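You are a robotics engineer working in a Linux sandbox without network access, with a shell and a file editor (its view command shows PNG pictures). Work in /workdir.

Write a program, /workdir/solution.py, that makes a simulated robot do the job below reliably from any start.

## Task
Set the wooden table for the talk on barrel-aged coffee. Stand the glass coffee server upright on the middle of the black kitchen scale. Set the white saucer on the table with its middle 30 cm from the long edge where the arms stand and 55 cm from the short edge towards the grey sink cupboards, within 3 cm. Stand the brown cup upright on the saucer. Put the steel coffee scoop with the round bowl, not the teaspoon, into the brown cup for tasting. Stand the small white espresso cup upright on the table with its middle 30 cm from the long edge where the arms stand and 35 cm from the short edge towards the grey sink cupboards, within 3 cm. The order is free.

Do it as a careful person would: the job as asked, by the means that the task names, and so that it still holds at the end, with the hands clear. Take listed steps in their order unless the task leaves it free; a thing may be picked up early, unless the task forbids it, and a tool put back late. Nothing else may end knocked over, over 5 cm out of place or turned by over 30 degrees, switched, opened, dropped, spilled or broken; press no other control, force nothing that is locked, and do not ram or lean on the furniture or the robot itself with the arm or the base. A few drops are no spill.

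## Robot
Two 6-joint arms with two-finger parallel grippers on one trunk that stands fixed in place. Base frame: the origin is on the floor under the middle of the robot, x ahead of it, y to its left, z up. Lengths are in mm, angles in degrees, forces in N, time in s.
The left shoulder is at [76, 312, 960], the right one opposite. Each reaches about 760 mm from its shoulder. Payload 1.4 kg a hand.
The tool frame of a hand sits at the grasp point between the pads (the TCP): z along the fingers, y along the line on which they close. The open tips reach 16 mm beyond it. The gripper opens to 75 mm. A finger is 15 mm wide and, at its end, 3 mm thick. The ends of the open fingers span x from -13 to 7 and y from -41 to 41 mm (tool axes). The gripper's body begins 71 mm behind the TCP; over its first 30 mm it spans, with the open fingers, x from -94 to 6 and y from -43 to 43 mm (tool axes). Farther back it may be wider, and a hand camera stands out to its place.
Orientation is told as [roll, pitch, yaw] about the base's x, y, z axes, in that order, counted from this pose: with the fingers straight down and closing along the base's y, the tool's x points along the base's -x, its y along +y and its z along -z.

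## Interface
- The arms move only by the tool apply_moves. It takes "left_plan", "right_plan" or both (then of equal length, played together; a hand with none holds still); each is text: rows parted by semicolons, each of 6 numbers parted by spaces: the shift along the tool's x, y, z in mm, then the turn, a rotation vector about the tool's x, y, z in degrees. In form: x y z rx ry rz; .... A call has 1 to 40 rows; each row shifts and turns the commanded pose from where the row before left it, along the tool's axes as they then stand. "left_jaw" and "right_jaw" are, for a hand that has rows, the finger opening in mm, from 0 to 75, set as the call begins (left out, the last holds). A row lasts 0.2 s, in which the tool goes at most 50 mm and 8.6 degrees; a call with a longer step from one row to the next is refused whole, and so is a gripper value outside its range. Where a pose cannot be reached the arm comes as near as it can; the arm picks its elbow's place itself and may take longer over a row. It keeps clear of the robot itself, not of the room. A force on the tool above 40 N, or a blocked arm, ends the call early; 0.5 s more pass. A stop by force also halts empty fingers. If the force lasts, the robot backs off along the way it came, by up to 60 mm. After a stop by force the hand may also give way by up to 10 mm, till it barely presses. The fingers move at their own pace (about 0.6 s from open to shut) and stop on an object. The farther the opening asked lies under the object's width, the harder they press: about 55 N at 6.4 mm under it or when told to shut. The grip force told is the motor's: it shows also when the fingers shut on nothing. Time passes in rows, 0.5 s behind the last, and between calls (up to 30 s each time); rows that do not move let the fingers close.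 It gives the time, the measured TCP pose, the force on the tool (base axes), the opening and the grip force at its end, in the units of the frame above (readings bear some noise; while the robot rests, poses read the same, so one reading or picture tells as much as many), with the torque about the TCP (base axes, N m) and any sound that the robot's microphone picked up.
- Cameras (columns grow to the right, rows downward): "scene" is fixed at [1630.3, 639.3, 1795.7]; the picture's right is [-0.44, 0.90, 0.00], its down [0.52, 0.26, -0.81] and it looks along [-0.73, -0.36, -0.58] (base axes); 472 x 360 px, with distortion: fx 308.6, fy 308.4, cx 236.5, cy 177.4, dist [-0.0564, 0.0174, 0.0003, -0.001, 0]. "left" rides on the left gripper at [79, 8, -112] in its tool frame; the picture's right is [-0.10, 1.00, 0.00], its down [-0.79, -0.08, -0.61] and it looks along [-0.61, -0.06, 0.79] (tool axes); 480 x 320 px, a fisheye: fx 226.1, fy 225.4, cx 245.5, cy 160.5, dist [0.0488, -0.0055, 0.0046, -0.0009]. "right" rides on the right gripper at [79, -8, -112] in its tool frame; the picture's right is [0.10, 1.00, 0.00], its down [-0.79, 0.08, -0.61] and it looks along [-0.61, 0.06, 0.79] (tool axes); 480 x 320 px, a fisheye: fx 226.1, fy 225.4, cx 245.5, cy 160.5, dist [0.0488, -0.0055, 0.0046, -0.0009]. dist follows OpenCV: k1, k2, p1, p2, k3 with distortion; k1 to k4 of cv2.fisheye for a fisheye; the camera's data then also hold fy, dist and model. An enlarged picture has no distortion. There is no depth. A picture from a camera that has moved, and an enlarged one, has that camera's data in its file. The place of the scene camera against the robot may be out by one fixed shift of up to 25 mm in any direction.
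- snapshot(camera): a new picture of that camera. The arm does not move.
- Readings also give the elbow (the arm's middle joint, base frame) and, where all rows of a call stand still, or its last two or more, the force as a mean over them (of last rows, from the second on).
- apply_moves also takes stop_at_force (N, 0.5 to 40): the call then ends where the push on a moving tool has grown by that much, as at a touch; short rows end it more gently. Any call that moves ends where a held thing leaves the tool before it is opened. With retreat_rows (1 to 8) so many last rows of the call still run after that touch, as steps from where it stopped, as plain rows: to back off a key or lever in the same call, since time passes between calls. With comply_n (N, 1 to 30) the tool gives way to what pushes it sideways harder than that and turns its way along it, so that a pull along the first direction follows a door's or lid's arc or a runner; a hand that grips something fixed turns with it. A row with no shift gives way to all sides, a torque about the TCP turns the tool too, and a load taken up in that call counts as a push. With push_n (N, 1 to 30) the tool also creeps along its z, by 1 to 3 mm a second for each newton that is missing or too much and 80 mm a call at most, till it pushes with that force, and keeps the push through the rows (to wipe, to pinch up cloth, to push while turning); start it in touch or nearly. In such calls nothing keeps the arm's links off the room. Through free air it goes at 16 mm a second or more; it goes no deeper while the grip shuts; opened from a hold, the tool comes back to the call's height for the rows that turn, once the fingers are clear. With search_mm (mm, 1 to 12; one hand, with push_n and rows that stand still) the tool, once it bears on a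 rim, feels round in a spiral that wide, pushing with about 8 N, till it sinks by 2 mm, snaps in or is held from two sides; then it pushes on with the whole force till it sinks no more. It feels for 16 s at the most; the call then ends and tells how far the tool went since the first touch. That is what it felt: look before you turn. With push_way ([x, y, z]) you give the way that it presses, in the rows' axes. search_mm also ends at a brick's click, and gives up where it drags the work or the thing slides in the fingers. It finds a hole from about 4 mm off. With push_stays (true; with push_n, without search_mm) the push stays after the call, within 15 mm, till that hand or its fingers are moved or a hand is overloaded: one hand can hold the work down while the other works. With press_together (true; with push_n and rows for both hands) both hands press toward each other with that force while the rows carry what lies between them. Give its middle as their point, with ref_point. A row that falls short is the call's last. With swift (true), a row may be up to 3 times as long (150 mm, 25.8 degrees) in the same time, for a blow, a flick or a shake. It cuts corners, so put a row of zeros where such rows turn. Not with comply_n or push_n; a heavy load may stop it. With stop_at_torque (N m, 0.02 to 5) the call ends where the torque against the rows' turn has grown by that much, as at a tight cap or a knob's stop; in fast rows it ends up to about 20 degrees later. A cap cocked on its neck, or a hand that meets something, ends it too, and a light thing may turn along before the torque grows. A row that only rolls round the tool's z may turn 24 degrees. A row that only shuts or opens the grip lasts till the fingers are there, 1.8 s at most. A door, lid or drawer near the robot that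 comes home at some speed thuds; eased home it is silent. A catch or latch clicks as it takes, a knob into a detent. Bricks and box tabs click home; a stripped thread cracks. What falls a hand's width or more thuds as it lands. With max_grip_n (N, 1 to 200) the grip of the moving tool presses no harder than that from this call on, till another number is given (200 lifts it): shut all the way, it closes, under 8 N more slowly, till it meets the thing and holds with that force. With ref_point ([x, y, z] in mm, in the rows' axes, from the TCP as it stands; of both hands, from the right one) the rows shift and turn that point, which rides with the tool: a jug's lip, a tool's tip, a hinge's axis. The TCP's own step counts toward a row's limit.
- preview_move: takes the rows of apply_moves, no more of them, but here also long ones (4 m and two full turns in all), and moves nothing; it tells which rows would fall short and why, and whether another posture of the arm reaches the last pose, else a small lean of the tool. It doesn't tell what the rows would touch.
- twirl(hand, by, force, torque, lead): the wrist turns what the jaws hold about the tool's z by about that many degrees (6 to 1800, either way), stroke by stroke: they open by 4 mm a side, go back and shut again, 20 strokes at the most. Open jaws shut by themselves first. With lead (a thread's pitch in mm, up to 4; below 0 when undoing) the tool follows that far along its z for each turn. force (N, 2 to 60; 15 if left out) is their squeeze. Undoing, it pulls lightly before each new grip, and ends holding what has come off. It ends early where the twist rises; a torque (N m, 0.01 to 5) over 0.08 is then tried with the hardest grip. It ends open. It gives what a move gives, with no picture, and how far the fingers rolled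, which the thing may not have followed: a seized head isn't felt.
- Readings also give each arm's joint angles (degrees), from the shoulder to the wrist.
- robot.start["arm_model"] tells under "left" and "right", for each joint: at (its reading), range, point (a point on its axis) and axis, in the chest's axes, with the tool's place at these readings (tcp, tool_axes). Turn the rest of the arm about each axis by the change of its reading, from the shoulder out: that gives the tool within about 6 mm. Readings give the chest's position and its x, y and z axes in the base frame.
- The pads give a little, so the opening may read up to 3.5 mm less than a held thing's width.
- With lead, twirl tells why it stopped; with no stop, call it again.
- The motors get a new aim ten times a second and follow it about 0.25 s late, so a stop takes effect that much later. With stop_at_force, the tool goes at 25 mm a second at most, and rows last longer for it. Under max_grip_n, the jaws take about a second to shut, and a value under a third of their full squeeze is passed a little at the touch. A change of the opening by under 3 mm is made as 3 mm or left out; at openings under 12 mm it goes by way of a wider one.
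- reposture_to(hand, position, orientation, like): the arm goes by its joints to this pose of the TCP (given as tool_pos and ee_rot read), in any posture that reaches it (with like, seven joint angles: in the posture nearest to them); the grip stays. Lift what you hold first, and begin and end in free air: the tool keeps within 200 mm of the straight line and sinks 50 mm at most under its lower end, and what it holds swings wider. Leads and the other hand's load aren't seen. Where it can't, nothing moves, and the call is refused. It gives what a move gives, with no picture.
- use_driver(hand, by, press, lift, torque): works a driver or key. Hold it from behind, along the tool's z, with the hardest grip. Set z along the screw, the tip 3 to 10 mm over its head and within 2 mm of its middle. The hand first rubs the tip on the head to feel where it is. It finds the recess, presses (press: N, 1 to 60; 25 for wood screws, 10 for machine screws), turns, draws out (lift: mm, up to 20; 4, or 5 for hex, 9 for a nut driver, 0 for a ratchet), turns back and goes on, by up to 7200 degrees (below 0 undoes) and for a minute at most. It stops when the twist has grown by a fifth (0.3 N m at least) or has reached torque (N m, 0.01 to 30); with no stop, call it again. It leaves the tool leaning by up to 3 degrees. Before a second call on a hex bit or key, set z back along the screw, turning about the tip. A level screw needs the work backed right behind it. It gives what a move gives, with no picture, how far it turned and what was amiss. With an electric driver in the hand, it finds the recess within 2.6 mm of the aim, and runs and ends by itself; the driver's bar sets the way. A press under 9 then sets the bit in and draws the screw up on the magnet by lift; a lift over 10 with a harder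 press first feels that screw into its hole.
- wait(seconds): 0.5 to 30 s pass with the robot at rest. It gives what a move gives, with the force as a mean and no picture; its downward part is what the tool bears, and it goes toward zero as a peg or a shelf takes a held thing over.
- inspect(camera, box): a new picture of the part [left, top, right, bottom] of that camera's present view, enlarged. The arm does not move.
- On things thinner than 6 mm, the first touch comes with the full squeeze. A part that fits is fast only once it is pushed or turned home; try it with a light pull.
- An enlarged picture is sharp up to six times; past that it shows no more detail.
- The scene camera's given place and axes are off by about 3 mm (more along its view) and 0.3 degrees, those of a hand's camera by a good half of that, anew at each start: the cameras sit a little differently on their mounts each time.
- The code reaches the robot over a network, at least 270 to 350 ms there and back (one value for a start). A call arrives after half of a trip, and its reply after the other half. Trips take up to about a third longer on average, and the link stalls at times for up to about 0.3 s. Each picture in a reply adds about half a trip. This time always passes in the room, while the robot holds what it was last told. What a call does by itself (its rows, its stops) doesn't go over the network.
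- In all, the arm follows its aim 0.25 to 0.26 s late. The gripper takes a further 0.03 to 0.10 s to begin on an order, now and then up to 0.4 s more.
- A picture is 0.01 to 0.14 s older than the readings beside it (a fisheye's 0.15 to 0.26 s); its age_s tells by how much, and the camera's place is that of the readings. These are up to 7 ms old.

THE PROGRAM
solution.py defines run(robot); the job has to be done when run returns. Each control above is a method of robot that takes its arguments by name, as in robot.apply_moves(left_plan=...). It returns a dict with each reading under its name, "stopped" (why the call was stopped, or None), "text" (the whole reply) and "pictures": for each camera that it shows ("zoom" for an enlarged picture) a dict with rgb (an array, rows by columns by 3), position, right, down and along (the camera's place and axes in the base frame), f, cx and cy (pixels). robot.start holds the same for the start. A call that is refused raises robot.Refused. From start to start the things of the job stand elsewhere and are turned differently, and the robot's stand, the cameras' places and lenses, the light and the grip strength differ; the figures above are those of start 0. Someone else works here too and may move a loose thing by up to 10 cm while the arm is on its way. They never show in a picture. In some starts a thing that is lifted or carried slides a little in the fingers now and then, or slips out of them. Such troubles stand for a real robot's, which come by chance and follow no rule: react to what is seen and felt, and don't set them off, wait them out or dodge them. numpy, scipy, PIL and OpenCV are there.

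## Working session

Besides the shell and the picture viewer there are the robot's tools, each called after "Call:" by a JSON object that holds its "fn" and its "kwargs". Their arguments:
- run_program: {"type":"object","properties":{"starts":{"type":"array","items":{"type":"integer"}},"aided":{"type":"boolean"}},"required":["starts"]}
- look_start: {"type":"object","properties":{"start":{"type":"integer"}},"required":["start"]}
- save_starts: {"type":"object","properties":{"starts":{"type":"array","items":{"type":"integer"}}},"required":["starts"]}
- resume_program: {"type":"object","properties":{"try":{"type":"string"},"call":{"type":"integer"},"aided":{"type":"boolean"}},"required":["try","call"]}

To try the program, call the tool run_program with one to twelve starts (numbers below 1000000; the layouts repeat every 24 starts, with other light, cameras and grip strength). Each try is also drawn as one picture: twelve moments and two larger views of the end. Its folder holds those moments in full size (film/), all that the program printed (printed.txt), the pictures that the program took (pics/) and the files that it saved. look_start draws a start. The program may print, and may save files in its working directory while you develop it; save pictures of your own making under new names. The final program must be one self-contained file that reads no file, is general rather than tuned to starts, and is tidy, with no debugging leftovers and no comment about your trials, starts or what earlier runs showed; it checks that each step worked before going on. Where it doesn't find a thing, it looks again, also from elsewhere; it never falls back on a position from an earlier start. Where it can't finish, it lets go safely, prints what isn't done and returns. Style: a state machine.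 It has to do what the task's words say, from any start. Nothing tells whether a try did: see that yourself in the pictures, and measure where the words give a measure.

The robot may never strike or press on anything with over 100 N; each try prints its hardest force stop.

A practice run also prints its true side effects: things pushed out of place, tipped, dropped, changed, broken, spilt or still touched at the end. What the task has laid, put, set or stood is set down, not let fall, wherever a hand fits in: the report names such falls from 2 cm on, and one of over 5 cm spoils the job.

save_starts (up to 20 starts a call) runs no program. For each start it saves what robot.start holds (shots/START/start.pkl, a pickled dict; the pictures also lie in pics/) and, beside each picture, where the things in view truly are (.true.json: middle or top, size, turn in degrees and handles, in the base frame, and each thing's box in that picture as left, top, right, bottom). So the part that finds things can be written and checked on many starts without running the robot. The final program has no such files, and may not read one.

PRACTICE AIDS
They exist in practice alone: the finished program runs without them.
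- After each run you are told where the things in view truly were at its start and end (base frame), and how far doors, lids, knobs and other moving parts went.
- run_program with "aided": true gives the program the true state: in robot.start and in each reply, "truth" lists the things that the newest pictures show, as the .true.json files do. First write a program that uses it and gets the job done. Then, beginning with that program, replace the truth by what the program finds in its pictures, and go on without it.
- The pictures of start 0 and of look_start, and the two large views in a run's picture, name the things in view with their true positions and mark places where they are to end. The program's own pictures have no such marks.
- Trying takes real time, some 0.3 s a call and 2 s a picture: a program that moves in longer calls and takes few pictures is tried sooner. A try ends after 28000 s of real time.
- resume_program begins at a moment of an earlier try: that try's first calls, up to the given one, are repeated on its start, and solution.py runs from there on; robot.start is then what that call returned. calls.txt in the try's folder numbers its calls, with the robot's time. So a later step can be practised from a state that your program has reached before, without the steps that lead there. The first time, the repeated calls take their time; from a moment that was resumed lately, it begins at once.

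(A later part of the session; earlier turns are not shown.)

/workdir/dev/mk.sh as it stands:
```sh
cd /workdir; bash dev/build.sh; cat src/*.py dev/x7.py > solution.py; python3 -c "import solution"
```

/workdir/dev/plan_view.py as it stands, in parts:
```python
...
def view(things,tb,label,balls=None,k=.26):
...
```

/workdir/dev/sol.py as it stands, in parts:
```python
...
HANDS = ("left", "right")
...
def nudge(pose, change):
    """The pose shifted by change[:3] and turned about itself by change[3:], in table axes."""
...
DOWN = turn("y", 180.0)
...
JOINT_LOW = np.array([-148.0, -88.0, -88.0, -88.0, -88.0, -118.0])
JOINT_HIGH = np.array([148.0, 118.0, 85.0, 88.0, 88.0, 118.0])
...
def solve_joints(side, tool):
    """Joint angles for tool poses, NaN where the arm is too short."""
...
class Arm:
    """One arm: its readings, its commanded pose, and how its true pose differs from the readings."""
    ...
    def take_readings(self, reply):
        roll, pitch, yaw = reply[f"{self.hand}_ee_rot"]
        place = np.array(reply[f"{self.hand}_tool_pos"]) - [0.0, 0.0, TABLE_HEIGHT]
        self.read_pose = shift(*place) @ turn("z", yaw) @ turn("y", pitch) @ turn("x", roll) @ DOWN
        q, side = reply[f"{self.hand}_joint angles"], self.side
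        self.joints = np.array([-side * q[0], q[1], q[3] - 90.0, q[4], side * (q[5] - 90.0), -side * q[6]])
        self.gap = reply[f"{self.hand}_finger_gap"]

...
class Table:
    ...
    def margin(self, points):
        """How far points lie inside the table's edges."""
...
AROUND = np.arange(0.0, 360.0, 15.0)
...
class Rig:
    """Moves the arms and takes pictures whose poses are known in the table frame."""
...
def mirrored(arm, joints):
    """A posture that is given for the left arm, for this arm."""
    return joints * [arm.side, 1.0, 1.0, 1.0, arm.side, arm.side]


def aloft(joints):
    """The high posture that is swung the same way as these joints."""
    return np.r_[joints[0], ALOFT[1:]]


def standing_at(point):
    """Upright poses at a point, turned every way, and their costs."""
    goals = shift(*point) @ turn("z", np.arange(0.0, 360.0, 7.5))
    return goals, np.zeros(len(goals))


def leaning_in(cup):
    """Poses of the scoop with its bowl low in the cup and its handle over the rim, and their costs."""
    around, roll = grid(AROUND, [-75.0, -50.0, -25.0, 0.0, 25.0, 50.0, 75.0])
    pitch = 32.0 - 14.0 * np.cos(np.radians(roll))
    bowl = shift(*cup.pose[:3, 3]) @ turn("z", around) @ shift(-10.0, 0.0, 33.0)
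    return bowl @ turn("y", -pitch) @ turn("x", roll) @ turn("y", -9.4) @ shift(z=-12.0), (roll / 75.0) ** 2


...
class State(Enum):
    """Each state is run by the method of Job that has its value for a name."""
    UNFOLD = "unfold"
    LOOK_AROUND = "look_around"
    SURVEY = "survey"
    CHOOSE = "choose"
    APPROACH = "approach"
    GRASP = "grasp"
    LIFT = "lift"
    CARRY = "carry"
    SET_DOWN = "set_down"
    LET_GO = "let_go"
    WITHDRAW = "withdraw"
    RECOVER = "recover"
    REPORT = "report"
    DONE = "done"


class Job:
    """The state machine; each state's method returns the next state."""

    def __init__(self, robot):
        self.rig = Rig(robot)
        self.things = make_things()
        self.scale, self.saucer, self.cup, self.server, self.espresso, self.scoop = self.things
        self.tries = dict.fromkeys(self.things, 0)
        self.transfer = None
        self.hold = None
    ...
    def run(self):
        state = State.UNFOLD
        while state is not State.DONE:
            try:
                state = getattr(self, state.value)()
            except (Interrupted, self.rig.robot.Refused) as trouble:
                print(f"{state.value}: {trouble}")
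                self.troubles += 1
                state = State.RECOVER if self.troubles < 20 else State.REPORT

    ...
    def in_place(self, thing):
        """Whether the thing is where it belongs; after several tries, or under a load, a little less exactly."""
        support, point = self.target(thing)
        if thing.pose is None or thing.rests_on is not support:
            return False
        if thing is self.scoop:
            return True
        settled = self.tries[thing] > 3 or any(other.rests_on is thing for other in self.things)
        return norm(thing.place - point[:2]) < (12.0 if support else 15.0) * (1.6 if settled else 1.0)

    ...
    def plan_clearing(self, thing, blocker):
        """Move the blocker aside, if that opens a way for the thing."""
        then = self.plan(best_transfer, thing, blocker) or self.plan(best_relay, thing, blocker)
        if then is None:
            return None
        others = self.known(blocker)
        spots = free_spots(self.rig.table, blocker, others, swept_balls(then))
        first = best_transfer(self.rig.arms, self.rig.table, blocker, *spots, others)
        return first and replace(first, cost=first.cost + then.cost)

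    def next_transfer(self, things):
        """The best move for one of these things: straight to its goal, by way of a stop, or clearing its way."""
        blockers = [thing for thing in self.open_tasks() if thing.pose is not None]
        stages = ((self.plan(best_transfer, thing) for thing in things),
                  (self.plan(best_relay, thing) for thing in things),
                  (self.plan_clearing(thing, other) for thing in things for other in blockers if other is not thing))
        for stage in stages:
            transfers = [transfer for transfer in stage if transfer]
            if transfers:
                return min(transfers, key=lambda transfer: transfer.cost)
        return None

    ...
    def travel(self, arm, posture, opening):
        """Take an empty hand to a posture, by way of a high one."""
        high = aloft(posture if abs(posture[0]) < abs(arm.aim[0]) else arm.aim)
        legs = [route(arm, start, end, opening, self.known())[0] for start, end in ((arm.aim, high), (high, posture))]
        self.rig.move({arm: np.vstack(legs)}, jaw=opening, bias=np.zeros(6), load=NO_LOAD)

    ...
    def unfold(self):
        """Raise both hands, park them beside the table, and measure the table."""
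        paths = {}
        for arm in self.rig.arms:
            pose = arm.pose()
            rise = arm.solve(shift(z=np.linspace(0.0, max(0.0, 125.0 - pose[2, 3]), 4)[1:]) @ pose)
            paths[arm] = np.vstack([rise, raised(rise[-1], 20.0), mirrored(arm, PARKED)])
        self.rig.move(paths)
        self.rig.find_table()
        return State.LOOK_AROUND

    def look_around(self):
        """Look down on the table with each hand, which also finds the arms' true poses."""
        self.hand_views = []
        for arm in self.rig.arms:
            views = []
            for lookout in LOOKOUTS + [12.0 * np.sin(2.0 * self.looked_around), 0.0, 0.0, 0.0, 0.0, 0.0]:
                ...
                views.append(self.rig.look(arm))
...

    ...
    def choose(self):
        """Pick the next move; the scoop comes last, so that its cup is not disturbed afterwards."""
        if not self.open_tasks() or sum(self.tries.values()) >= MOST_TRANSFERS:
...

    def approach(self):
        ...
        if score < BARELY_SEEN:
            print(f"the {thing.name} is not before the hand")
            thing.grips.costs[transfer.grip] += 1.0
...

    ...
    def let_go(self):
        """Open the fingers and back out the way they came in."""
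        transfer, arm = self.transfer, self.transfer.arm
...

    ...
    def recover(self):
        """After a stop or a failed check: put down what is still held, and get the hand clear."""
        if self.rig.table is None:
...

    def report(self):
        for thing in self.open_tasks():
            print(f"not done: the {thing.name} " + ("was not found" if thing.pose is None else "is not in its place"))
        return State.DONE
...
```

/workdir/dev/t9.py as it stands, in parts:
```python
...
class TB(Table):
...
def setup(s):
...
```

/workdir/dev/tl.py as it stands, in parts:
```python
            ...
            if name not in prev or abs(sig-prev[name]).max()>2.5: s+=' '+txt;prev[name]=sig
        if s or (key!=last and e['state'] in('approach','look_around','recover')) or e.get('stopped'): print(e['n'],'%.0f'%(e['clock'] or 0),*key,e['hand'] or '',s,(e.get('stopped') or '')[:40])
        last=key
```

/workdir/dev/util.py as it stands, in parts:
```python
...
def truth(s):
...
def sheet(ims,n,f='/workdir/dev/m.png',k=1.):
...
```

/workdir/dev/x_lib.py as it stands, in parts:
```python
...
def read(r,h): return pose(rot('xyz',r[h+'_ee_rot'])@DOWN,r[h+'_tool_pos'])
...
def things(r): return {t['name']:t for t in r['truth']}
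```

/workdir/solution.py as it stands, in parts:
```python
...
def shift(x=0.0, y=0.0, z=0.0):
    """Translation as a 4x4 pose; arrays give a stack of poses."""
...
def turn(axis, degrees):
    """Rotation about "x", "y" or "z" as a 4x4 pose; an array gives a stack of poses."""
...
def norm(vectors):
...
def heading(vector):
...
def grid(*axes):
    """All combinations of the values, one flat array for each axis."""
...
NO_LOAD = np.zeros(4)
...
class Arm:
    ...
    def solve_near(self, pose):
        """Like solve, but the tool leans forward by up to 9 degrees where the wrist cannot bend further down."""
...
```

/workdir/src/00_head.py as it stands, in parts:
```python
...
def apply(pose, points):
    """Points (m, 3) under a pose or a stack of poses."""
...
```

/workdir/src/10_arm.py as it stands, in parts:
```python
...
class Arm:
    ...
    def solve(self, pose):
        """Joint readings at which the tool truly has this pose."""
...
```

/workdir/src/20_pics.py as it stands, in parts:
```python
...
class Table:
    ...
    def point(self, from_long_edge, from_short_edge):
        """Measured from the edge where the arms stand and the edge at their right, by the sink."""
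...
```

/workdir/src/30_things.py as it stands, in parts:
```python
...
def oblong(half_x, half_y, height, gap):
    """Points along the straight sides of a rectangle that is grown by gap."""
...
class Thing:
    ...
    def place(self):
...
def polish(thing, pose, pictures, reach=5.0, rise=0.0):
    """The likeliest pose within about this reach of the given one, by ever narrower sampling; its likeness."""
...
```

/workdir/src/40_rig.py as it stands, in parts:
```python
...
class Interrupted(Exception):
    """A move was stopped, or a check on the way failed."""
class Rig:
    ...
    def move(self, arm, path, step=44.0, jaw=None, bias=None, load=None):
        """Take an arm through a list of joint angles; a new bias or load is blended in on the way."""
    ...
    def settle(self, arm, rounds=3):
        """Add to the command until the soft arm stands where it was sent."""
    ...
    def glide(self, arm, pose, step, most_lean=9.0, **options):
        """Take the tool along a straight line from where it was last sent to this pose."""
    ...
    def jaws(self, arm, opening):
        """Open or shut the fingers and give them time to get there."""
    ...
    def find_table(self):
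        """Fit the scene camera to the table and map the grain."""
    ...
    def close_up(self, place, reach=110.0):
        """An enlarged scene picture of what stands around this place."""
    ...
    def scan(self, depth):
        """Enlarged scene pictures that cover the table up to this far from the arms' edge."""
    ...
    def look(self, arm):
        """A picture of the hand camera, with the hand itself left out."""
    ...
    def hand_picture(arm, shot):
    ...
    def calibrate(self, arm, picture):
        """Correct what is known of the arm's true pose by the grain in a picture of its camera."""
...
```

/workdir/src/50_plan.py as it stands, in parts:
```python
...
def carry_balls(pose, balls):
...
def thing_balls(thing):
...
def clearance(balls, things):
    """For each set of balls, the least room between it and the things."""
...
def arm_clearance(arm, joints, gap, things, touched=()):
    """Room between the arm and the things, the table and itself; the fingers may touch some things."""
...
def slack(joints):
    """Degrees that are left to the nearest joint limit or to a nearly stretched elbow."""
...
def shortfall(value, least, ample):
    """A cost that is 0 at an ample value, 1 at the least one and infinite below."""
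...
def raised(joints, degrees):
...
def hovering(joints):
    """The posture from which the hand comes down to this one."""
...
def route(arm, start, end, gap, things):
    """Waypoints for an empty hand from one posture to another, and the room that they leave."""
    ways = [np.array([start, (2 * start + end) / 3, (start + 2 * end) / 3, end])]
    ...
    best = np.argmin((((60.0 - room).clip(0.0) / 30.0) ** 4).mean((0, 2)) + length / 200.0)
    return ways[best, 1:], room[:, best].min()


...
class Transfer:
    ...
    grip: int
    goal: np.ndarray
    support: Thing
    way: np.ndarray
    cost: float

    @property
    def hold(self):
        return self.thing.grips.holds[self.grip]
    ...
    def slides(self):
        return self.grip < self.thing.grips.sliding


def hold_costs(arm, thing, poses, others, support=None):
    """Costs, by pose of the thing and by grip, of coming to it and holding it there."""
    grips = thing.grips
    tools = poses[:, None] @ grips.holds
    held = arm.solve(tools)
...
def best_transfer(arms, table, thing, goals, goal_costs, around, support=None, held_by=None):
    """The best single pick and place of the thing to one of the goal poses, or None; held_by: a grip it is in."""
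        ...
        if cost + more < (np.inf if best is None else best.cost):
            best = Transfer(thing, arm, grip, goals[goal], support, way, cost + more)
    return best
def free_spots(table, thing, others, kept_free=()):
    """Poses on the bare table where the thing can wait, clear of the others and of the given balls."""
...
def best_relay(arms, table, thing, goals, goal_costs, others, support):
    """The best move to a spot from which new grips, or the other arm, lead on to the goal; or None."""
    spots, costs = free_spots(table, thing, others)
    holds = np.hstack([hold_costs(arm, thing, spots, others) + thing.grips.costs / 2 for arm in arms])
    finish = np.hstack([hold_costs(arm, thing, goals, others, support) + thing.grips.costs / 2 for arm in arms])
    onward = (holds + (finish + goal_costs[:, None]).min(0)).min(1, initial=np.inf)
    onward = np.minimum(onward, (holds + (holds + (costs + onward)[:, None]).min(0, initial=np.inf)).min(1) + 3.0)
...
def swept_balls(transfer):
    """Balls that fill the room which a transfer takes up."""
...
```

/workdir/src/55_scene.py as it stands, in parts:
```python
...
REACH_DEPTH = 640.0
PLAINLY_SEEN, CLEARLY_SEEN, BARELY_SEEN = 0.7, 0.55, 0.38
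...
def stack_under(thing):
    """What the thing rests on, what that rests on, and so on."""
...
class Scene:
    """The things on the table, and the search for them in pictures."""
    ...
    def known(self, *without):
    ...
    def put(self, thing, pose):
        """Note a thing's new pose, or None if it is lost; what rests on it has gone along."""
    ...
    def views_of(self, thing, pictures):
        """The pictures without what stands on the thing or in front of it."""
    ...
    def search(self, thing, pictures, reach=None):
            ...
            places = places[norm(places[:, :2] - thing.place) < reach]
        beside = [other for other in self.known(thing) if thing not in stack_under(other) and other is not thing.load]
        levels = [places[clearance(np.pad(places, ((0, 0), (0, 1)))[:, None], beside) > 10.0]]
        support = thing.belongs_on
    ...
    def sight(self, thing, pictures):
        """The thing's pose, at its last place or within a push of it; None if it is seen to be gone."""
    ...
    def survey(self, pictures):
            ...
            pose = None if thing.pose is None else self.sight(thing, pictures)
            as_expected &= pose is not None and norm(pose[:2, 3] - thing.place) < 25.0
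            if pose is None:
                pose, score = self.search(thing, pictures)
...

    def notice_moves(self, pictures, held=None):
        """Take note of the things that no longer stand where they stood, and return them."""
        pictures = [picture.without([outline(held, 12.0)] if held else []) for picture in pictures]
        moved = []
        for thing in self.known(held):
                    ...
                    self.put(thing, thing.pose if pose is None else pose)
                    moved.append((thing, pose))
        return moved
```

```bash
cd /workdir; python3 - <<'EOF'
def sub(f,a,b,n=1):
    s=open(f).read();assert s.count(a)>=1,(f,a);open(f,'w').write(s.replace(a,b) if n==0 else s.replace(a,b,n))
f='src/55_scene.py'
sub(f,'''        beside = [other for other in self.known(thing) if thing not in stack_under(other) and other is not thing.load]
''','''        beside = [other for other in self.known(thing) if thing not in (other.belongs_on, *stack_under(other))]
''')
sub(f,'''            as_expected &= pose is not None and norm(pose[:2, 3] - thing.place) < 25.0
''','''            as_expected &= pose is not None and pose is not thing.pose and norm(pose[:2, 3] - thing.place) < 25.0
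''')
sub(f,'''    def notice_moves(self, pictures, held=None):
        """Take note of the things that no longer stand where they stood, and return them."""
''','''    def notice_moves(self, pictures, held=None):
        """The things that no longer stand where they stood, each with its new pose or None."""
''')
sub(f,'moved = []','moved = {}')
sub(f,'moved.append((thing, pose))','moved[thing] = pose')
EOF
cat > src/60_job.py <<'EOF'
# ---------------------------------------------------------------- the job

SAUCER_SPOT = (300.0, 550.0)
ESPRESSO_SPOT = (300.0, 350.0)
HELD_GAP = (1.0, 17.0)
MOST_TRIES, MOST_TROUBLES, MOST_LOOKS = 9, 25, 14

PARKED = np.array([75.0, -30.0, 30.0, 50.0, 0.0, 0.0])
ALOFT = np.array([0.0, -8.0, -4.0, 78.0, 0.0, 0.0])
LOOKOUTS = np.array([(-10.0, -8.0, -4.0, 78.0, 0.0, 0.0), (-25.0, 10.0, -22.0, 84.0, 35.0, 90.0),
                     (-40.0, 25.0, -40.0, 84.0, 20.0, 40.0), (-5.0, 20.0, -35.0, 84.0, -30.0, -100.0)])


def mirrored(arm, joints):
    """A posture that is given for the left arm, for this arm."""
    return joints * [arm.side, 1.0, 1.0, 1.0, arm.side, arm.side]


def aloft(joints):
    """The high posture that is swung the same way as these joints."""
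    return np.r_[joints[0], ALOFT[1:]]


def standing_at(point):
    """Upright poses at a point, turned every way, and their costs."""
    goals = shift(*point) @ turn("z", np.arange(0.0, 360.0, 7.5))
    return goals, np.zeros(len(goals))


def leaning_in(cup):
    """Poses of the scoop with its bowl low in the cup and its handle over the rim, and their costs."""
    around, roll = grid(AROUND, [-75.0, -50.0, -25.0, 0.0, 25.0, 50.0, 75.0])
    pitch = 32.0 - 14.0 * np.cos(np.radians(roll))
    bowl = shift(*cup.pose[:3, 3]) @ turn("z", around) @ shift(-10.0, 0.0, 33.0)
    return bowl @ turn("y", -pitch) @ turn("x", roll) @ turn("y", -9.4) @ shift(z=-12.0), (roll / 75.0) ** 2


class State(Enum):
    """Each state is run by the method of Job that has its value for a name."""
    UNFOLD = "unfold"
    LOOK_AROUND = "look_around"
    SURVEY = "survey"
    CHOOSE = "choose"
    APPROACH = "approach"
    GRASP = "grasp"
    LIFT = "lift"
    CARRY = "carry"
    SET_DOWN = "set_down"
    LET_GO = "let_go"
    BACK_OFF = "back_off"
    PARK = "park"
    RECOVER = "recover"
    REPORT = "report"
    DONE = "done"


class Job:
    """The state machine; each state's method returns the next state."""

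    def __init__(self, robot):
        self.rig = Rig(robot)
        self.scene = Scene(self.rig)
        self.scale, self.saucer, self.cup, self.server, self.espresso, self.scoop = self.scene.things
        self.transfer = None
        self.hand_views = []
        self.looks = 0
        self.dead_ends = 0
        self.troubles = 0

    def run(self):
        state = State.UNFOLD
        while state is not State.DONE:
            try:
                state = getattr(self, state.value)()
            except (Interrupted, self.rig.robot.Refused) as trouble:
                print(f"{state.value}: {trouble}")
                self.troubles += 1
                state = State.RECOVER if self.troubles < 2 * MOST_TROUBLES else State.REPORT

    # ------------------------------------------------ what is left to do

    def goal_point(self, thing):
        if thing.belongs_on:
            return thing.belongs_on.seat_point
        return np.r_[self.rig.table.point(*(SAUCER_SPOT if thing is self.saucer else ESPRESSO_SPOT)), 0.0]

    def in_place(self, thing):
        """Whether the thing is where it belongs; after several tries, or under a load, a little less exactly."""
        if thing.pose is None or thing.rests_on is not thing.belongs_on:
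            return False
        if thing.rests_on and thing.rests_on.pose is None:
            return False
        if thing is self.scoop:
            return True
        settled = thing.tries > 3 or any(other.rests_on is thing for other in self.scene.things)
        return norm(thing.place - self.goal_point(thing)[:2]) < (13.0 if thing.rests_on else 15.0) * (1.6 if settled else 1.0)

    def open_tasks(self):
        return [thing for thing in self.scene.things if thing.grips and not self.in_place(thing)]

    def has_a_base(self, thing):
        """Whether all that belongs under the thing is in its place."""
        base = thing.belongs_on
        if base is self.scale:
            return base.pose is not None
        return base is None or self.in_place(base) and self.has_a_base(base)

    # ------------------------------------------------ planning

    def goals_for(self, thing, others):
        """The thing's goal poses that are clear of the others, and their costs."""
        base = thing.belongs_on
        goals, costs = leaning_in(base) if thing is self.scoop else standing_at(self.goal_point(thing))
        beside = [other for other in others
                  if other.rests_on is not thing and (base is None or other not in (base, base.rests_on))]
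        costs = costs + shortfall(clearance(carry_balls(goals, thing_balls(thing)), beside), 10.0, 40.0)
        return goals[np.isfinite(costs)], costs[np.isfinite(costs)]

    def plan(self, planner, thing, *without):
        others = self.scene.known(thing, *without)
        return planner(self.rig.arms, self.rig.table, thing, *self.goals_for(thing, others), others, thing.belongs_on)

    def plan_clearing(self, thing, blocker):
        """Move the blocker aside, if that opens a way for the thing."""
        without = [other for other in self.scene.things if other is blocker or blocker in stack_under(other)]
        then = self.plan(best_transfer, thing, *without) or self.plan(best_relay, thing, *without)
        if then is None:
            return None
        others = self.scene.known(blocker)
        spots = free_spots(self.rig.table, blocker, others, swept_balls(then))
        first = best_transfer(self.rig.arms, self.rig.table, blocker, *spots, others)
        return first and replace(first, cost=first.cost + then.cost + 3.0 * self.in_place(blocker))

    def next_transfer(self, things):
        """The best move for one of these things: straight to its goal, by way of a stop, or clearing its way."""
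        blockers = [thing for thing in self.scene.known(self.scale) if thing.tries < MOST_TRIES]
        stages = ((self.plan(best_transfer, thing) for thing in things),
                  (self.plan(best_relay, thing) for thing in things),
                  (self.plan_clearing(thing, other) for thing in things for other in blockers
                   if other not in (thing, thing.belongs_on)))
        for stage in stages:
            transfers = [transfer for transfer in stage if transfer]
            if transfers:
                return min(transfers, key=lambda transfer: transfer.cost + transfer.thing.tries)
        return None

    def reroute(self, to_goal):
        """Plan anew for the thing in the hand: on to its goal, or to a free spot, or else straight down."""
        old, thing = self.transfer, self.transfer.thing
        others, pose = self.scene.known(thing), old.arm.pose(old.arm.aim) @ np.linalg.inv(old.hold)
        below = replace(thing, pose=shift(z=-min(pose[2, 3], 25.0)) @ pose)
        choices = [(*free_spots(self.rig.table, below, others), others, None)]
        if to_goal and self.has_a_base(thing):
            choices.insert(0, (*self.goals_for(thing, others), others, thing.belongs_on))
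        for choice in choices if old.reroutes < 4 else ():
            new = best_transfer([old.arm], self.rig.table, below, *choice, held_by=old.grip)
            if new:
                old.goal, old.way = new.goal, new.way
                old.reroutes += 1
                return State.CARRY
        old.goal = shift(z=-pose[2, 3]) @ pose
        return State.SET_DOWN

    # ------------------------------------------------ moving and checking

    def travel(self, arm, posture, opening):
        """Take an empty hand to a posture, by way of a high one."""
        high = aloft(posture if abs(posture[0]) < abs(arm.aim[0]) else arm.aim)
        legs = [route(arm, start, end, opening, self.scene.known()) for start, end in ((arm.aim, high), (high, posture))]
        self.rig.move(arm, np.vstack(legs), jaw=opening, bias=np.zeros(6), load=NO_LOAD)

    def look_for_moves(self, held=None):
        return self.scene.notice_moves(self.rig.scan(REACH_DEPTH) + [self.rig.look(self.transfer.arm)], held)

    def before_the_hand(self):
        """The thing's exact pose as the hand sees it, or None if it has left its place."""
        thing = self.transfer.thing
        hand_view = self.rig.look(self.transfer.arm)
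        pose = self.scene.sight(thing, [hand_view, self.rig.close_up(thing.place, 160.0)])
        if pose is None or norm(pose[:2, 3] - thing.place) > 14.0:
            print(f"the {thing.name} is not before the hand")
            return None
        closer, score = polish(thing, pose, [hand_view], reach=3.0, rise=2.0)
        return closer if score > CLEARLY_SEEN else pose

    def check_hold(self):
        """Make sure that the thing is still in the fingers, and note where it is now."""
        thing, arm = self.transfer.thing, self.transfer.arm
        if not HELD_GAP[0] < arm.gap < HELD_GAP[1]:
            raise Interrupted(f"the {thing.name} is not in the fingers")
        self.scene.put(thing, arm.pose() @ np.linalg.inv(self.transfer.hold))
        thing.rests_on = None

    # ------------------------------------------------ the states

    def unfold(self):
        """Raise both hands, park them beside the table, and measure the table."""
        for arm in self.rig.arms:
            pose = arm.pose()
            self.rig.glide(arm, shift(z=max(0.0, 125.0 - pose[2, 3])) @ pose, 44.0, most_lean=25.0)
            self.rig.move(arm, [raised(arm.aim, 20.0), mirrored(arm, PARKED)])
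        self.rig.find_table()
        return State.LOOK_AROUND

    def look_around(self):
        """Look down on the table with each hand, which also finds the arms' true poses."""
        self.hand_views = []
        for arm in self.rig.arms:
            views = []
            for lookout in LOOKOUTS + [12.0 * np.sin(2.0 * self.looks), 0.0, 0.0, 0.0, 0.0, 0.0]:
                self.rig.move(arm, [mirrored(arm, lookout)], jaw=75.0)
                views.append(self.rig.look(arm))
                self.rig.calibrate(arm, views[-1])
            self.hand_views += [self.rig.hand_picture(arm, view.shot) for view in views if arm.sightings]
            self.rig.move(arm, [aloft(mirrored(arm, ALOFT + 20.0)), mirrored(arm, PARKED)])
        self.looks += 1
        return State.SURVEY

    def survey(self):
        """With the hands parked, find where everything stands now; where that is a surprise, look again."""
        hand_views, self.hand_views = self.hand_views, []
        as_expected = self.scene.survey(self.rig.scan(REACH_DEPTH) + hand_views)
        return State.CHOOSE if as_expected or hand_views or self.looks >= MOST_LOOKS else State.LOOK_AROUND

    def choose(self):
        """Pick the next move; the scoop comes last, so that its cup is not disturbed afterwards."""
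        if not self.open_tasks() or self.troubles >= MOST_TROUBLES:
            return State.REPORT
        ready = [thing for thing in self.open_tasks()
                 if thing.pose is not None and thing.tries < MOST_TRIES and self.has_a_base(thing)]
        self.transfer = (self.next_transfer([thing for thing in ready if thing is not self.scoop])
                         or self.next_transfer([thing for thing in ready if thing is self.scoop]))
        if self.transfer is None:
            self.dead_ends += 1
            return State.LOOK_AROUND if self.dead_ends < 3 else State.REPORT
        self.transfer.thing.tries += 1
        return State.APPROACH

    def approach(self):
        """Bring the open hand before the thing, making sure on the way that nothing has moved."""
        transfer, thing, arm = self.transfer, self.transfer.thing, self.transfer.arm
        entry = arm.solve_near(thing.pose @ transfer.entry)
        self.travel(arm, hovering(entry), thing.grips.opening)
        if self.look_for_moves():
            return State.PARK
        self.rig.move(arm, [entry], step=25.0)
        self.rig.settle(arm, 2)
        return State.GRASP

    def grasp(self):
        """Put the fingers around the thing where the hand sees it, look once more, and shut them."""
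        transfer, thing, arm = self.transfer, self.transfer.thing, self.transfer.arm
        pose = self.before_the_hand()
        if pose is None:
            return State.BACK_OFF
        if thing is self.server:
            self.rig.glide(arm, pose @ transfer.entry, 12.0)
            self.rig.settle(arm, 1)
        self.rig.glide(arm, pose @ transfer.hold, 12.0)
        self.rig.settle(arm, 2)
        if self.before_the_hand() is None:
            return State.LET_GO
        self.rig.jaws(arm, 0.0)
        self.check_hold()
        transfer.holding = True
        return State.LIFT

    def lift(self):
        transfer, thing, arm = self.transfer, self.transfer.thing, self.transfer.arm
        if not transfer.slides:
            self.rig.move(arm, [arm.aim], load=transfer.load)
            self.rig.glide(arm, transfer.way[0] @ transfer.hold, 10.0)
            self.rig.settle(arm, 2)
        self.check_hold()
        moved = self.look_for_moves(thing)
        return self.reroute(all(pose is not None for pose in moved.values())) if moved else State.CARRY

    def carry(self):
        transfer, thing, arm = self.transfer, self.transfer.thing, self.transfer.arm
        self.rig.move(arm, arm.solve_near(transfer.way @ transfer.hold), step=20.0, load=transfer.load)
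        self.rig.settle(arm)
        self.check_hold()
        moved = self.look_for_moves(thing)
        return self.reroute(all(pose is not None for pose in moved.values())) if moved else State.SET_DOWN

    def set_down(self):
        """Lower the thing until it stands; if it is seen to stand beside its goal, raise it and aim better."""
        transfer, thing, arm = self.transfer, self.transfer.thing, self.transfer.arm
        transfer.lowering = True
        tool = shift(z=-1.0) @ transfer.goal @ transfer.hold
        for attempts_left in (2, 1, 0):
            self.rig.glide(arm, tool, 8.0)
            self.rig.settle(arm, 1)
            self.rig.move(arm, [arm.aim], step=8.0, load=NO_LOAD)
            self.scene.put(thing, transfer.goal)
            if not thing.upright:
                break
            pose, score = polish(thing, thing.pose, self.scene.views_of(thing, [self.rig.close_up(thing.place)]), 8.0)
            miss = thing.place - pose[:2, 3]
            if score < CLEARLY_SEEN or norm(miss) < 7.0 or not attempts_left:
                break
            tool = shift(*miss) @ tool
            if not transfer.slides:
                self.rig.move(arm, [arm.aim], load=transfer.load)
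                self.rig.glide(arm, shift(z=12.0) @ arm.pose(arm.aim), 8.0)
                self.rig.glide(arm, shift(z=12.0) @ tool, 8.0)
        return State.LET_GO

    def let_go(self):
        """Open the fingers and back out the way they came in."""
        transfer, arm = self.transfer, self.transfer.arm
        transfer.holding = False
        self.rig.jaws(arm, transfer.thing.grips.opening)
        self.rig.glide(arm, arm.pose(arm.aim) @ np.linalg.inv(transfer.hold) @ transfer.entry, 15.0)
        return State.BACK_OFF

    def back_off(self):
        arm = self.transfer.arm
        self.rig.move(arm, [hovering(arm.aim)], step=25.0, bias=np.zeros(6), load=NO_LOAD)
        return State.PARK

    def park(self):
        self.transfer = None
        for arm in self.rig.arms:
            if abs(arm.aim - mirrored(arm, PARKED)).max() > 1.0:
                self.travel(arm, mirrored(arm, PARKED), max(arm.gap, 26.0))
        return State.SURVEY if self.looks else State.LOOK_AROUND

    def recover(self):
        """After a stop or a failed check: put down what is still held, and get the hand clear."""
        transfer = self.transfer
        if transfer is None:
            return State.UNFOLD if self.rig.table is None else State.PARK
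        thing, arm = transfer.thing, transfer.arm
        thing.grips.costs[transfer.grip] += 0.5
        if transfer.holding and not transfer.lowering:
            if HELD_GAP[0] < arm.gap < HELD_GAP[1]:
                return self.reroute(to_goal=False)
            pose = arm.pose() @ np.linalg.inv(transfer.hold)
            self.scene.put(thing, shift(*pose[:2, 3]) @ turn("z", heading(pose[:, 0])))
        return State.LET_GO

    def report(self):
        for thing in self.open_tasks():
            print(f"not done: the {thing.name} " + ("was not found" if thing.pose is None else "is not in its place"))
        return State.DONE


def run(robot):
    Job(robot).run()
EOF
python3 - <<'EOF'
def sub(f,a,b,n=1):
    s=open(f).read();assert s.count(a)>=1,(f,a);open(f,'w').write(s.replace(a,b) if n==0 else s.replace(a,b,n))
f='/workdir/src/50_plan.py'
sub(f,'''    return ways[best, 1:], room[:, best].min()
''','''    return ways[best, 1:]
''')
sub(f,'from one posture to another, and the room that they leave."""','from one posture to another, clear of the things."""')
sub(f,'''    goal: np.ndarray
    support: Thing
    way: np.ndarray
    cost: float
''','''    goal: np.ndarray
    way: np.ndarray
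    cost: float
    holding: bool = False
    lowering: bool = False
    reroutes: int = 0
''')
sub(f,'''        return self.grip < self.thing.grips.sliding
''','''        return self.grip < self.thing.grips.sliding

    @property
    def load(self):
        centre = np.linalg.inv(self.hold) @ [0.0, 0.0, 0.4 * self.thing.discs[-1][1], 1.0]
        return NO_LOAD if self.slides else self.thing.weight * centre
''')
sub(f,'goals[goal], support, way, cost + more)','goals[goal], way, cost + more)')
sub(f,'''    spots, costs = free_spots(table, thing, others)
    holds =''','''    spots, costs = free_spots(table, thing, others)
    if not len(spots) or not len(goals):
        return None
    holds =''')
EOF
cat > dev/x7.py <<'EOF'


import pickle, time
LOG=[]
class Spy:
    def __init__(s,r): s.r=r;s.start=r.start;s.Refused=r.Refused;s.n=0;s.truth={};s.note(r.start);s.state=''
    def note(s,rep):
        for t in rep.get('truth') or []: s.truth[t['name']]=t
    def __getattr__(s,name):
        def call(**k):
            rep=getattr(s.r,name)(**k);s.n+=1;s.note(rep);j=s.job;T=j.transfer
            e=dict(kind='pic' if name in('snapshot','inspect') else 'move',call=name,n=s.n,state=s.state,thing=T and T.thing.name,truth=dict(s.truth),clock=rep.get('clock'),
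                arms={a.hand:dict(joints=a.joints,aim=a.aim,bias=a.bias,error=a.error,gap=a.gap,mount=a.mount,tool=a.pose()) for a in j.rig.arms},hand=T and T.arm.hand,holding=T and T.holding,plan=T and dict(hold=T.hold,goal=T.goal,grip=T.grip),
                poses={t.name:t.pose for t in j.scene.things},rests={t.name:t.rests_on and t.rests_on.name for t in j.scene.things},table=j.rig.table and (j.rig.table.corner,j.rig.table.camera),cpu=time.process_time())
            if e['kind']=='pic':
                cam=list(rep['pictures'])[0];e['cam']=cam;e['shot']={k:v for k,v in rep['pictures'][cam].items() if k!='rgb'};e['tag']=s.state+' '+(e['thing'] or '')
            else: e['text']=rep['text'];e['stopped']=rep['stopped']
            LOG.append(e);return rep
        return call
def run(robot):
    global print
    spy=Spy(robot);job=spy.job=Job(spy);out=[];say=print
    def print(x): out.append('<%d %s>'%(spy.n,str(x).replace('the ','')[:60]))
    def wrapped(name):
        f=getattr(job,name)
        def g():
            spy.state=name;r=f();T=job.transfer
            if name=='choose' and T: out.append('%s%s/%s%d'%(T.thing.name[:3],'' if (T.goal[2,3]>3 if T.thing.belongs_on else norm(T.goal[:3,3]-job.goal_point(T.thing))<1) else '*',T.arm.hand[0],T.grip))
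            if name=='look_around': out.append('LOOK%s'%[len(a.sightings) for a in job.rig.arms])
            return r
        return g
    for st in State:
        if st is not State.DONE: setattr(job,st.value,wrapped(st.value))
    t0=time.process_time()
    try: job.run()
    finally:
        LOG.append(dict(LOG[-1],kind='end',state='end',poses={t.name:t.pose for t in job.scene.things}))
        pickle.dump(LOG,open('log.pkl','wb'));say(' '.join(out),'cpu %.0f'%(time.process_time()-t0));print=say
EOF
sed -i 's/^LOG=\[\]/LOG=[]\nfrom builtins import print/' dev/x7.py; bash dev/mk.sh; cat dev/t9.py | head -30; python3 -m pyflakes solution.py 2>&1 | head
```

```text
from util import *
class TB(Table):
    def __init__(s,c): s.corner=c
class R:pass
def setup(s):
    r=R();r.start=pickle.load(open(f'/workdir/shots/{s}/start.pkl','rb'));arms=[Arm(r,h) for h in HANDS]
    tr,c=truth(s);things=make_things()
    for t in things:t.pose=tr[t.name]
    return arms,TB(c),things
def upright(p,z,step=15.):
    g=shift(p[0],p[1],z)@turn('z',np.arange(0,360,step));return g,np.zeros(len(g))
def in_cup(cup):
    az,roll=grid(np.arange(0,360,15.),[-75.,-50.,-25.,0.,25.,50.,75.])
    pitch=26.-14.*np.cos(np.radians(roll))+6
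    g=shift(*cup.pose[:3,3])@turn('z',az)@shift(-10,0,33)@turn('y',-pitch)@turn('x',roll)@turn('y',-9.4)@shift(z=-12)
    return g,(roll/75)**2
if __name__=='__main__':
  for s in map(int,sys.argv[1:]) if len(sys.argv)>1 else range(24):
    arms,tb,things=setup(s);scale,saucer,cup,server,esp,scoop=things;done=set();out=[];t0=time.time()
    for it in range(11):
        jobs=[]
        if server not in done: jobs.append((server,*upright(apply(scale.pose,np.array([[18.,0,0]]))[0],18.,10.),scale))
        if saucer not in done: jobs.append((saucer,*upright(tb.point(300,550),0.,7.5),None))
        elif cup not in done: jobs.append((cup,*upright(saucer.place,9.),saucer))
        elif scoop not in done: jobs.append((scoop,*in_cup(cup),cup))
        if esp not in done: jobs.append((esp,*upright(tb.point(300,350),0.),None))
        if not jobs:break
        best=None
        for fn in(best_transfer,best_relay):
            ps=[]
python3.13: No module named pyflakes
```

```bash
cd /workdir/dev; cat > mock.py <<'EOF'
from t9 import *
import sol
class FR:
    class Refused(Exception):pass
    def __init__(s,st):
        s.start=st;s.rep=dict(st);s.cmd={h:Arm(s,h).read_pose for h in HANDS};s.calls=0;s.low=0
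    def apply_moves(s,**k):
        s.calls+=1
        for h,side in zip(HANDS,(1.,-1.)):
            if h+'_plan' in k:
                rows=k[h+'_plan'].split(';');assert len(rows)<=40
                for r in rows:
                    v=np.array(r.split(),float);assert norm(v[:3])<=50 and norm(v[3:])<=8.6,v
                    s.cmd[h]=s.cmd[h]@nudge(np.eye(4),v);q=solve_joints(side,s.cmd[h])
                    assert (q>JOINT_LOW-1.2).all() and (q<JOINT_HIGH+1.2).all(),q
                T=s.cmd[h];s.rep[h+'_tool_pos']=T[:3,3]+[0,0,900];s.rep[h+'_ee_rot']=Rotation.from_matrix((T@DOWN)[:3,:3]).as_euler('xyz',degrees=True)
                s.rep[h+'_joint angles']=[-side*q[0],q[1],0,q[2]+90,q[3],90+side*q[4],-side*q[5]]
                if h+'_jaw' in k: s.rep[h+'_finger_gap']=max(5.,k[h+'_jaw'])
        return dict(s.rep,stopped=None,text='')
def dry(s,seed=None,mode=''):
    st=pickle.load(open(f'/workdir/shots/{s}/start.pkl','rb'));fr=FR(st);job=Job(fr);rig=job.rig;sc=job.scene;tr,c=truth(s);out=[]
    rng=np.random.default_rng(seed);sol.STIFFNESS=np.full(6,1e6)
    def ft(): rig.table=TB(c)
    rig.find_table=ft;rig.scan=lambda d:[];rig.look=lambda a:type('P',(),dict(shot=0));rig.close_up=lambda *a:None;rig.calibrate=lambda *a:None
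    def survey(p):
        for t in sc.things:
            if t.pose is None: sc.put(t,tr[t.name])
        return True
    sc.survey=survey;sc.views_of=lambda *a:[];sol.polish=lambda t,p,*a,**k:(p,1.);job.before_the_hand=lambda:job.transfer.thing.pose
    victim=None if seed is None else sc.things[rng.integers(1,6)] if mode=='pick' else sc.things[rng.integers(0,3)];left=[victim]
    def moves(p,held=None):
        T=job.transfer
        if left[0] and (held is None and T.thing is victim if mode=='pick' else held is not None and held.belongs_on is victim):
            t=victim.rests_on or victim if mode!='pick' else victim
            for _ in range(200):
                a=rng.uniform(0,7);P=shift(*rng.uniform(40,100)*np.array([np.cos(a),np.sin(a)]))@t.pose;b=carry_balls(P,thing_balls(t))
                if clearance(b,[o for o in sc.known(t,held) if t not in stack_under(o)])>15 and rig.table.margin(b).min()>10: break
            else: return {}
            left[0]=None;sc.put(t,P);out.append('!'+t.name[:3]);return {t:P}
        return {}
    sc.notice_moves=moves;ch=job.choose;rr=job.reroute
    def choose():
        r=ch();T=job.transfer
        if T: out.append('%s%s/%s%d(%.1f)'%(T.thing.name[:3],'' if (T.goal[2,3]>3 if T.thing.belongs_on else norm(T.goal[:3,3]-job.goal_point(T.thing))<1) else '*',T.arm.hand[0],T.grip,T.cost))
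        return r
    def reroute(to_goal):
        r=rr(to_goal);out.append('RR-'+r.value+('G' if job.transfer.goal[2,3]>3 else ''));return r
    job.choose=choose;job.reroute=reroute;t0=time.time();job.run()
    print(s,seed,'OK ' if not job.open_tasks() else 'FAIL',' '.join(out),'%.0fs'%(time.time()-t0),flush=True);return job
if __name__=='__main__':
    mode=sys.argv[1]
    for a in sys.argv[2:]:
        dry(int(a)%24,None if mode=='none' else int(a),mode)
EOF
(python3 mock.py none $(seq 0 11) > o1.txt 2>&1 &  python3 mock.py none $(seq 12 23) > o2.txt 2>&1; wait); cat o1.txt o2.txt
```

```text
0 None OK  esp/l147(0.0) ser/l20(1.2) sau/l38(0.5) bro/l2(0.3) sco/l11(0.1) 2s
1 None OK  esp/r57(0.0) ser/l8(0.4) sau/l9(0.1) bro/r106(0.4) sco/l2(1.4) 3s
2 None OK  esp/r3(0.0) ser/l8(0.4) sau/l42(0.6) bro/l123(0.4) sco/l7(2.6) 3s
not done: the saucer is not in its place
not done: the brown cup is not in its place
not done: the server is not in its place
not done: the scoop is not in its place
3 None FAIL esp/r33(0.0) 5s
4 None OK  esp/r21(0.0) ser/l16(0.4) sau/l91(0.4) bro/r88(0.7) sco/l1(1.1) 3s
5 None OK  esp/r147(0.0) ser/l8(0.9) sau/l5(0.1) bro/l161(0.5) sco/l3(1.0) 2s
6 None OK  esp/r171(0.0) ser/l8(0.3) sau/l83(0.0) bro/l173(0.5) sco/l1(0.6) 2s
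7 None OK  esp/r107(0.2) ser/l14(0.9) sau/r24(0.4) bro/r35(0.5) sco*/l6(1.3) sco/r11(0.7) 2s
8 None OK  esp/r69(0.0) ser/r6(0.7) sau/l71(0.1) bro/r88(0.4) sco/l2(1.2) 1s
9 None OK  esp/r81(0.0) ser*/l5(2.5) ser/l16(0.3) sau/l10(0.2) bro/r142(0.7) sco/l2(1.5) 2s
10 None OK  esp/r57(0.0) ser/l8(0.4) sau/l29(0.1) bro/r64(0.7) sco/l2(1.2) 2s
11 None OK  esp/r111(0.0) sau/l5(0.2) ser/l8(0.3) bro/l93(0.4) sco*/l4(0.6) sco/l9(0.3) 5s
12 None OK  esp/r28(0.1) ser*/l4(1.5) ser/l18(0.5) sau/l57(0.0) bro/l160(0.4) sco/l9(0.7) 2s
13 None OK  esp/r142(0.1) ser/l16(0.4) sau/l50(0.2) bro/l124(0.4) sco/l2(0.5) 2s
14 None OK  esp/r136(0.1) ser/l8(0.6) bro*/r194(0.6) sau/r73(0.0) bro/r23(0.8) sco/l2(1.4) 3s
15 None OK  esp/r134(0.0) ser/l8(0.3) sau/l94(0.2) bro/l63(0.4) sco/l9(0.7) 4s
16 None OK  esp/r57(0.0) ser*/r16(1.0) ser/l16(0.4) sau/l90(0.0) bro/r94(0.7) sco/r10(0.6) 3s
17 None OK  esp/r3(0.0) ser/l13(2.6) sau/l84(0.1) bro/l45(0.4) sco/l3(0.5) 2s
18 None OK  esp/r195(0.0) ser*/l4(1.2) ser/l8(0.5) sau/l62(0.6) bro/l21(0.4) sco*/l5(0.4) sco/l2(0.4) 3s
19 None OK  esp/r2(0.0) ser/l16(0.3) sau/l91(0.0) bro/r3(0.4) sco/l3(1.4) 2s
20 None OK  esp/r153(0.0) ser/l8(0.5) sau/l68(0.2) bro/l65(0.5) sco/l8(1.0) 2s
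21 None OK  esp/r129(0.0) ser/l16(0.4) sau/l6(0.2) bro/l95(0.5) sco/l2(0.7) 3s
22 None OK  esp/r45(0.0) ser/l16(0.4) sau/l0(0.2) bro/l65(0.5) sco/l1(0.6) 3s
23 None OK  esp/r74(0.0) ser*/r1(1.5) ser/l16(0.3) sau/l1(0.1) bro/r98(0.4) sco/l3(2.1) 3s
```

```bash
cd /workdir/dev; cat > pv.py <<'EOF'
from mock import *
def top(things,tb,arms=(),extra=(),size=560):
    im=np.full((size,size*2,3),255,np.uint8);k=size/800.
    def P(p): return (int((900-p[1])*k*.95),int((900-p[0])*k*.85))
    c=tb.corner;cv2.polylines(im,[np.array([P(c+d) for d in([0,0],[1000,0],[1000,1200],[0,1200])])],True,(150,100,0),1)
    for y in(300,-300): cv2.circle(im,P((60,y)),5,(0,0,0),-1)
    for g in((300,550),(300,350)): cv2.drawMarker(im,P(c+g),(0,160,0))
    for t in things:
        pts=np.vstack([thing_balls(t)[:,:3]]+([oblong(110,85,0,0)] if t.faces else []))
        for p in apply(t.pose,pts): cv2.circle(im,P(p),1,(200,0,0),-1)
        cv2.putText(im,t.name[:3],P(t.place),0,.4,(0,0,200))
    return im
if __name__=='__main__':
    ims=[]
    for s in map(int,sys.argv[1:]):
        arms,tb,things=setup(s);ims.append(top(things,tb));cv2.putText(ims[-1],str(s),(5,20),0,.7,(0,0,0))
        for t in things: print(t.name,t.place,'%.0f'%heading(t.pose[:,0]),[np.isfinite(hold_costs(a,t,t.pose[None],[o for o in things if o is not t])[0]).sum() for a in arms] if t.grips else '',[np.isfinite(hold_costs(a,t,t.pose[None],[])[0]).sum() for a in arms] if t.grips else '')
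    sheet(ims,1)
EOF
python3 pv.py 3
```

```text
scale [670. 305.] 0  
saucer [723.   7.] -70 [np.int64(0), np.int64(2)] [np.int64(17), np.int64(18)]
brown cup [449.2 -64.7] -10 [np.int64(53), np.int64(95)] [np.int64(73), np.int64(96)]
server [509.8  87.2] -1 [np.int64(0), np.int64(0)] [np.int64(0), np.int64(0)]
espresso cup [ 502.  -367.7] 176 [np.int64(0), np.int64(65)] [np.int64(0), np.int64(65)]
scoop [444.2 336.8] -48 [np.int64(3), np.int64(0)] [np.int64(3), np.int64(0)]
```

View /workdir/dev/m.png

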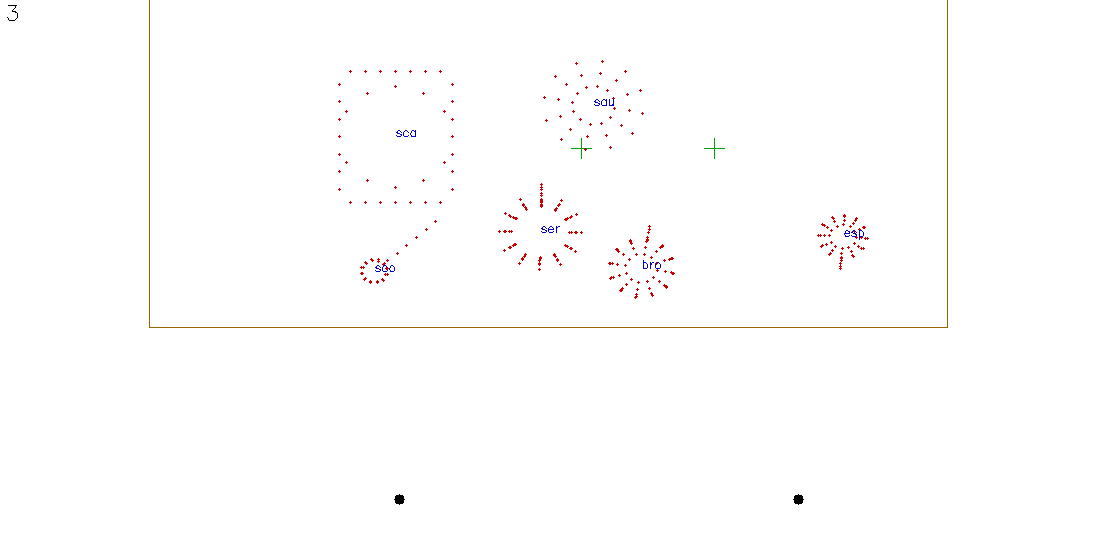

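```bash
cd /workdir/dev; python3 - <<'EOF'
from mock import *
arms,tb,things=setup(3);t=things[3];a=arms[0]
h=a.solve(t.pose@t.grips.holds);e=a.solve_near(t.pose@t.grips.entries)
for k in range(len(h)): print(k,h[k],'%.1f'%slack(h[k]),e[k],'%.1f'%slack(e[k]),'%.0f'%arm_clearance(a,np.array([h[k],e[k],hovering(e[k])]),26,[]).min())
EOF
```

```text
0 [-18.8  75.2 -76.2 144.8 -14.5 169.6] -56.8 [-17.8  71.6 -76.2 139.5 -13.7 170.2] -52.2 0
1 [-19.7  71.1 -76.2 133.6 -11.9 165.5] -47.5 [-18.9  67.  -76.2 128.9 -11.4 166.1] -48.1 200
2 [-20.7  65.3 -76.2 101.   -0.  -19.7] -13.0 [-20.7  59.6 -76.2  97.6  -0.  -19.7] -9.6 47
3 [-22.2  62.3 -76.2  89.9   5.4 -20.6] -8.5 [-22.7  56.4 -76.2  86.8   5.5 -21. ] -8.5 76
4 [-23.5  60.6 -76.2  81.4   9.7 -20.4] -8.5 [-24.4  55.5 -76.2  84.1  10.  -21.3] -8.5 95
5 [-24.6  59.4 -76.2  75.1  12.9 -19.9] -8.5 [-25.8  54.3 -76.2  80.5  13.6 -21. ] -8.5 106
6 [ -9.1  74.3 -76.2 128.4 -59.8 138.1] -40.4 [ -5.2  71.8 -76.2 126.9 -57.4 143.9] -38.9 0
7 [ -9.7  73.2 -76.2 124.6 -58.  133.6] -36.6 [ -5.8  70.4 -76.2 123.3 -55.9 139.5] -35.3 0
8 [ -8.5  73.1 -76.2 118.6 -64.6 125.9] -30.6 [ -4.3  70.8 -76.2 119.3 -62.5 134.2] -31.3 0
9 [ -9.1  72.  -76.2 114.9 -62.3 121.3] -26.9 [ -4.9  69.5 -76.2 115.4 -60.6 129.3] -27.4 0
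10 [ -8.1  71.7 -76.2 104.2 -67.9 108.7] -16.2 [ -3.6  69.7 -76.2 107.8 -66.8 120.2] -19.8 0
11 [ -8.8  70.7 -76.2 101.6 -65.2 105.2] -13.6 [ -4.3  68.3 -76.2 104.2 -64.3 115.5] -16.2 0
12 [ -7.8  70.4 -76.2  83.5 -69.   85.2] -8.5 [ -3.   68.3 -76.2  89.2 -69.5  98.8] -8.5 0
13 [ -8.4  69.5 -76.2  83.5 -65.9  84.2] -8.5 [ -3.7  67.1 -76.2  87.5 -66.5  95.8] -8.5 200
14 [ -30.    78.3  -76.2  149.9   30.6 -172.4] -61.9 [ -32.    75.2  -76.2  144.6   28.9 -173.5] -56.6 0
15 [ -29.8   77.3  -76.2  147.4   30.4 -170.5] -59.4 [ -31.7   74.1  -76.2  142.2   28.7 -171.7] -54.2 0
16 [ -31.4   78.2  -76.2  149.    36.9 -169.7] -61.0 [ -33.7   75.2  -76.2  143.9   34.8 -171.1] -55.9 0
17 [ -31.1   77.2  -76.2  146.3   36.5 -167.3] -58.3 [ -33.5   74.   -76.2  141.4   34.5 -168.9] -53.4 0
18 [ -32.6   78.1  -76.2  147.7   43.1 -166.5] -59.7 [ -35.4   75.1  -76.2  142.9   40.7 -168.3] -54.9 0
19 [ -32.3   77.   -76.2  144.7   42.6 -163.5] -56.7 [ -35.1   73.9  -76.2  140.1   40.3 -165.6] -52.1 0
20 [ -34.1   77.8  -76.2  145.5   50.  -162.1] -57.5 [ -37.3   75.   -76.2  141.1   47.3 -164.6] -53.1 0
21 [ -33.7   76.6  -76.2  142.    49.3 -158.4] -54.0 [ -36.9   73.8  -76.2  138.    46.7 -161.3] -50.0 0
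```

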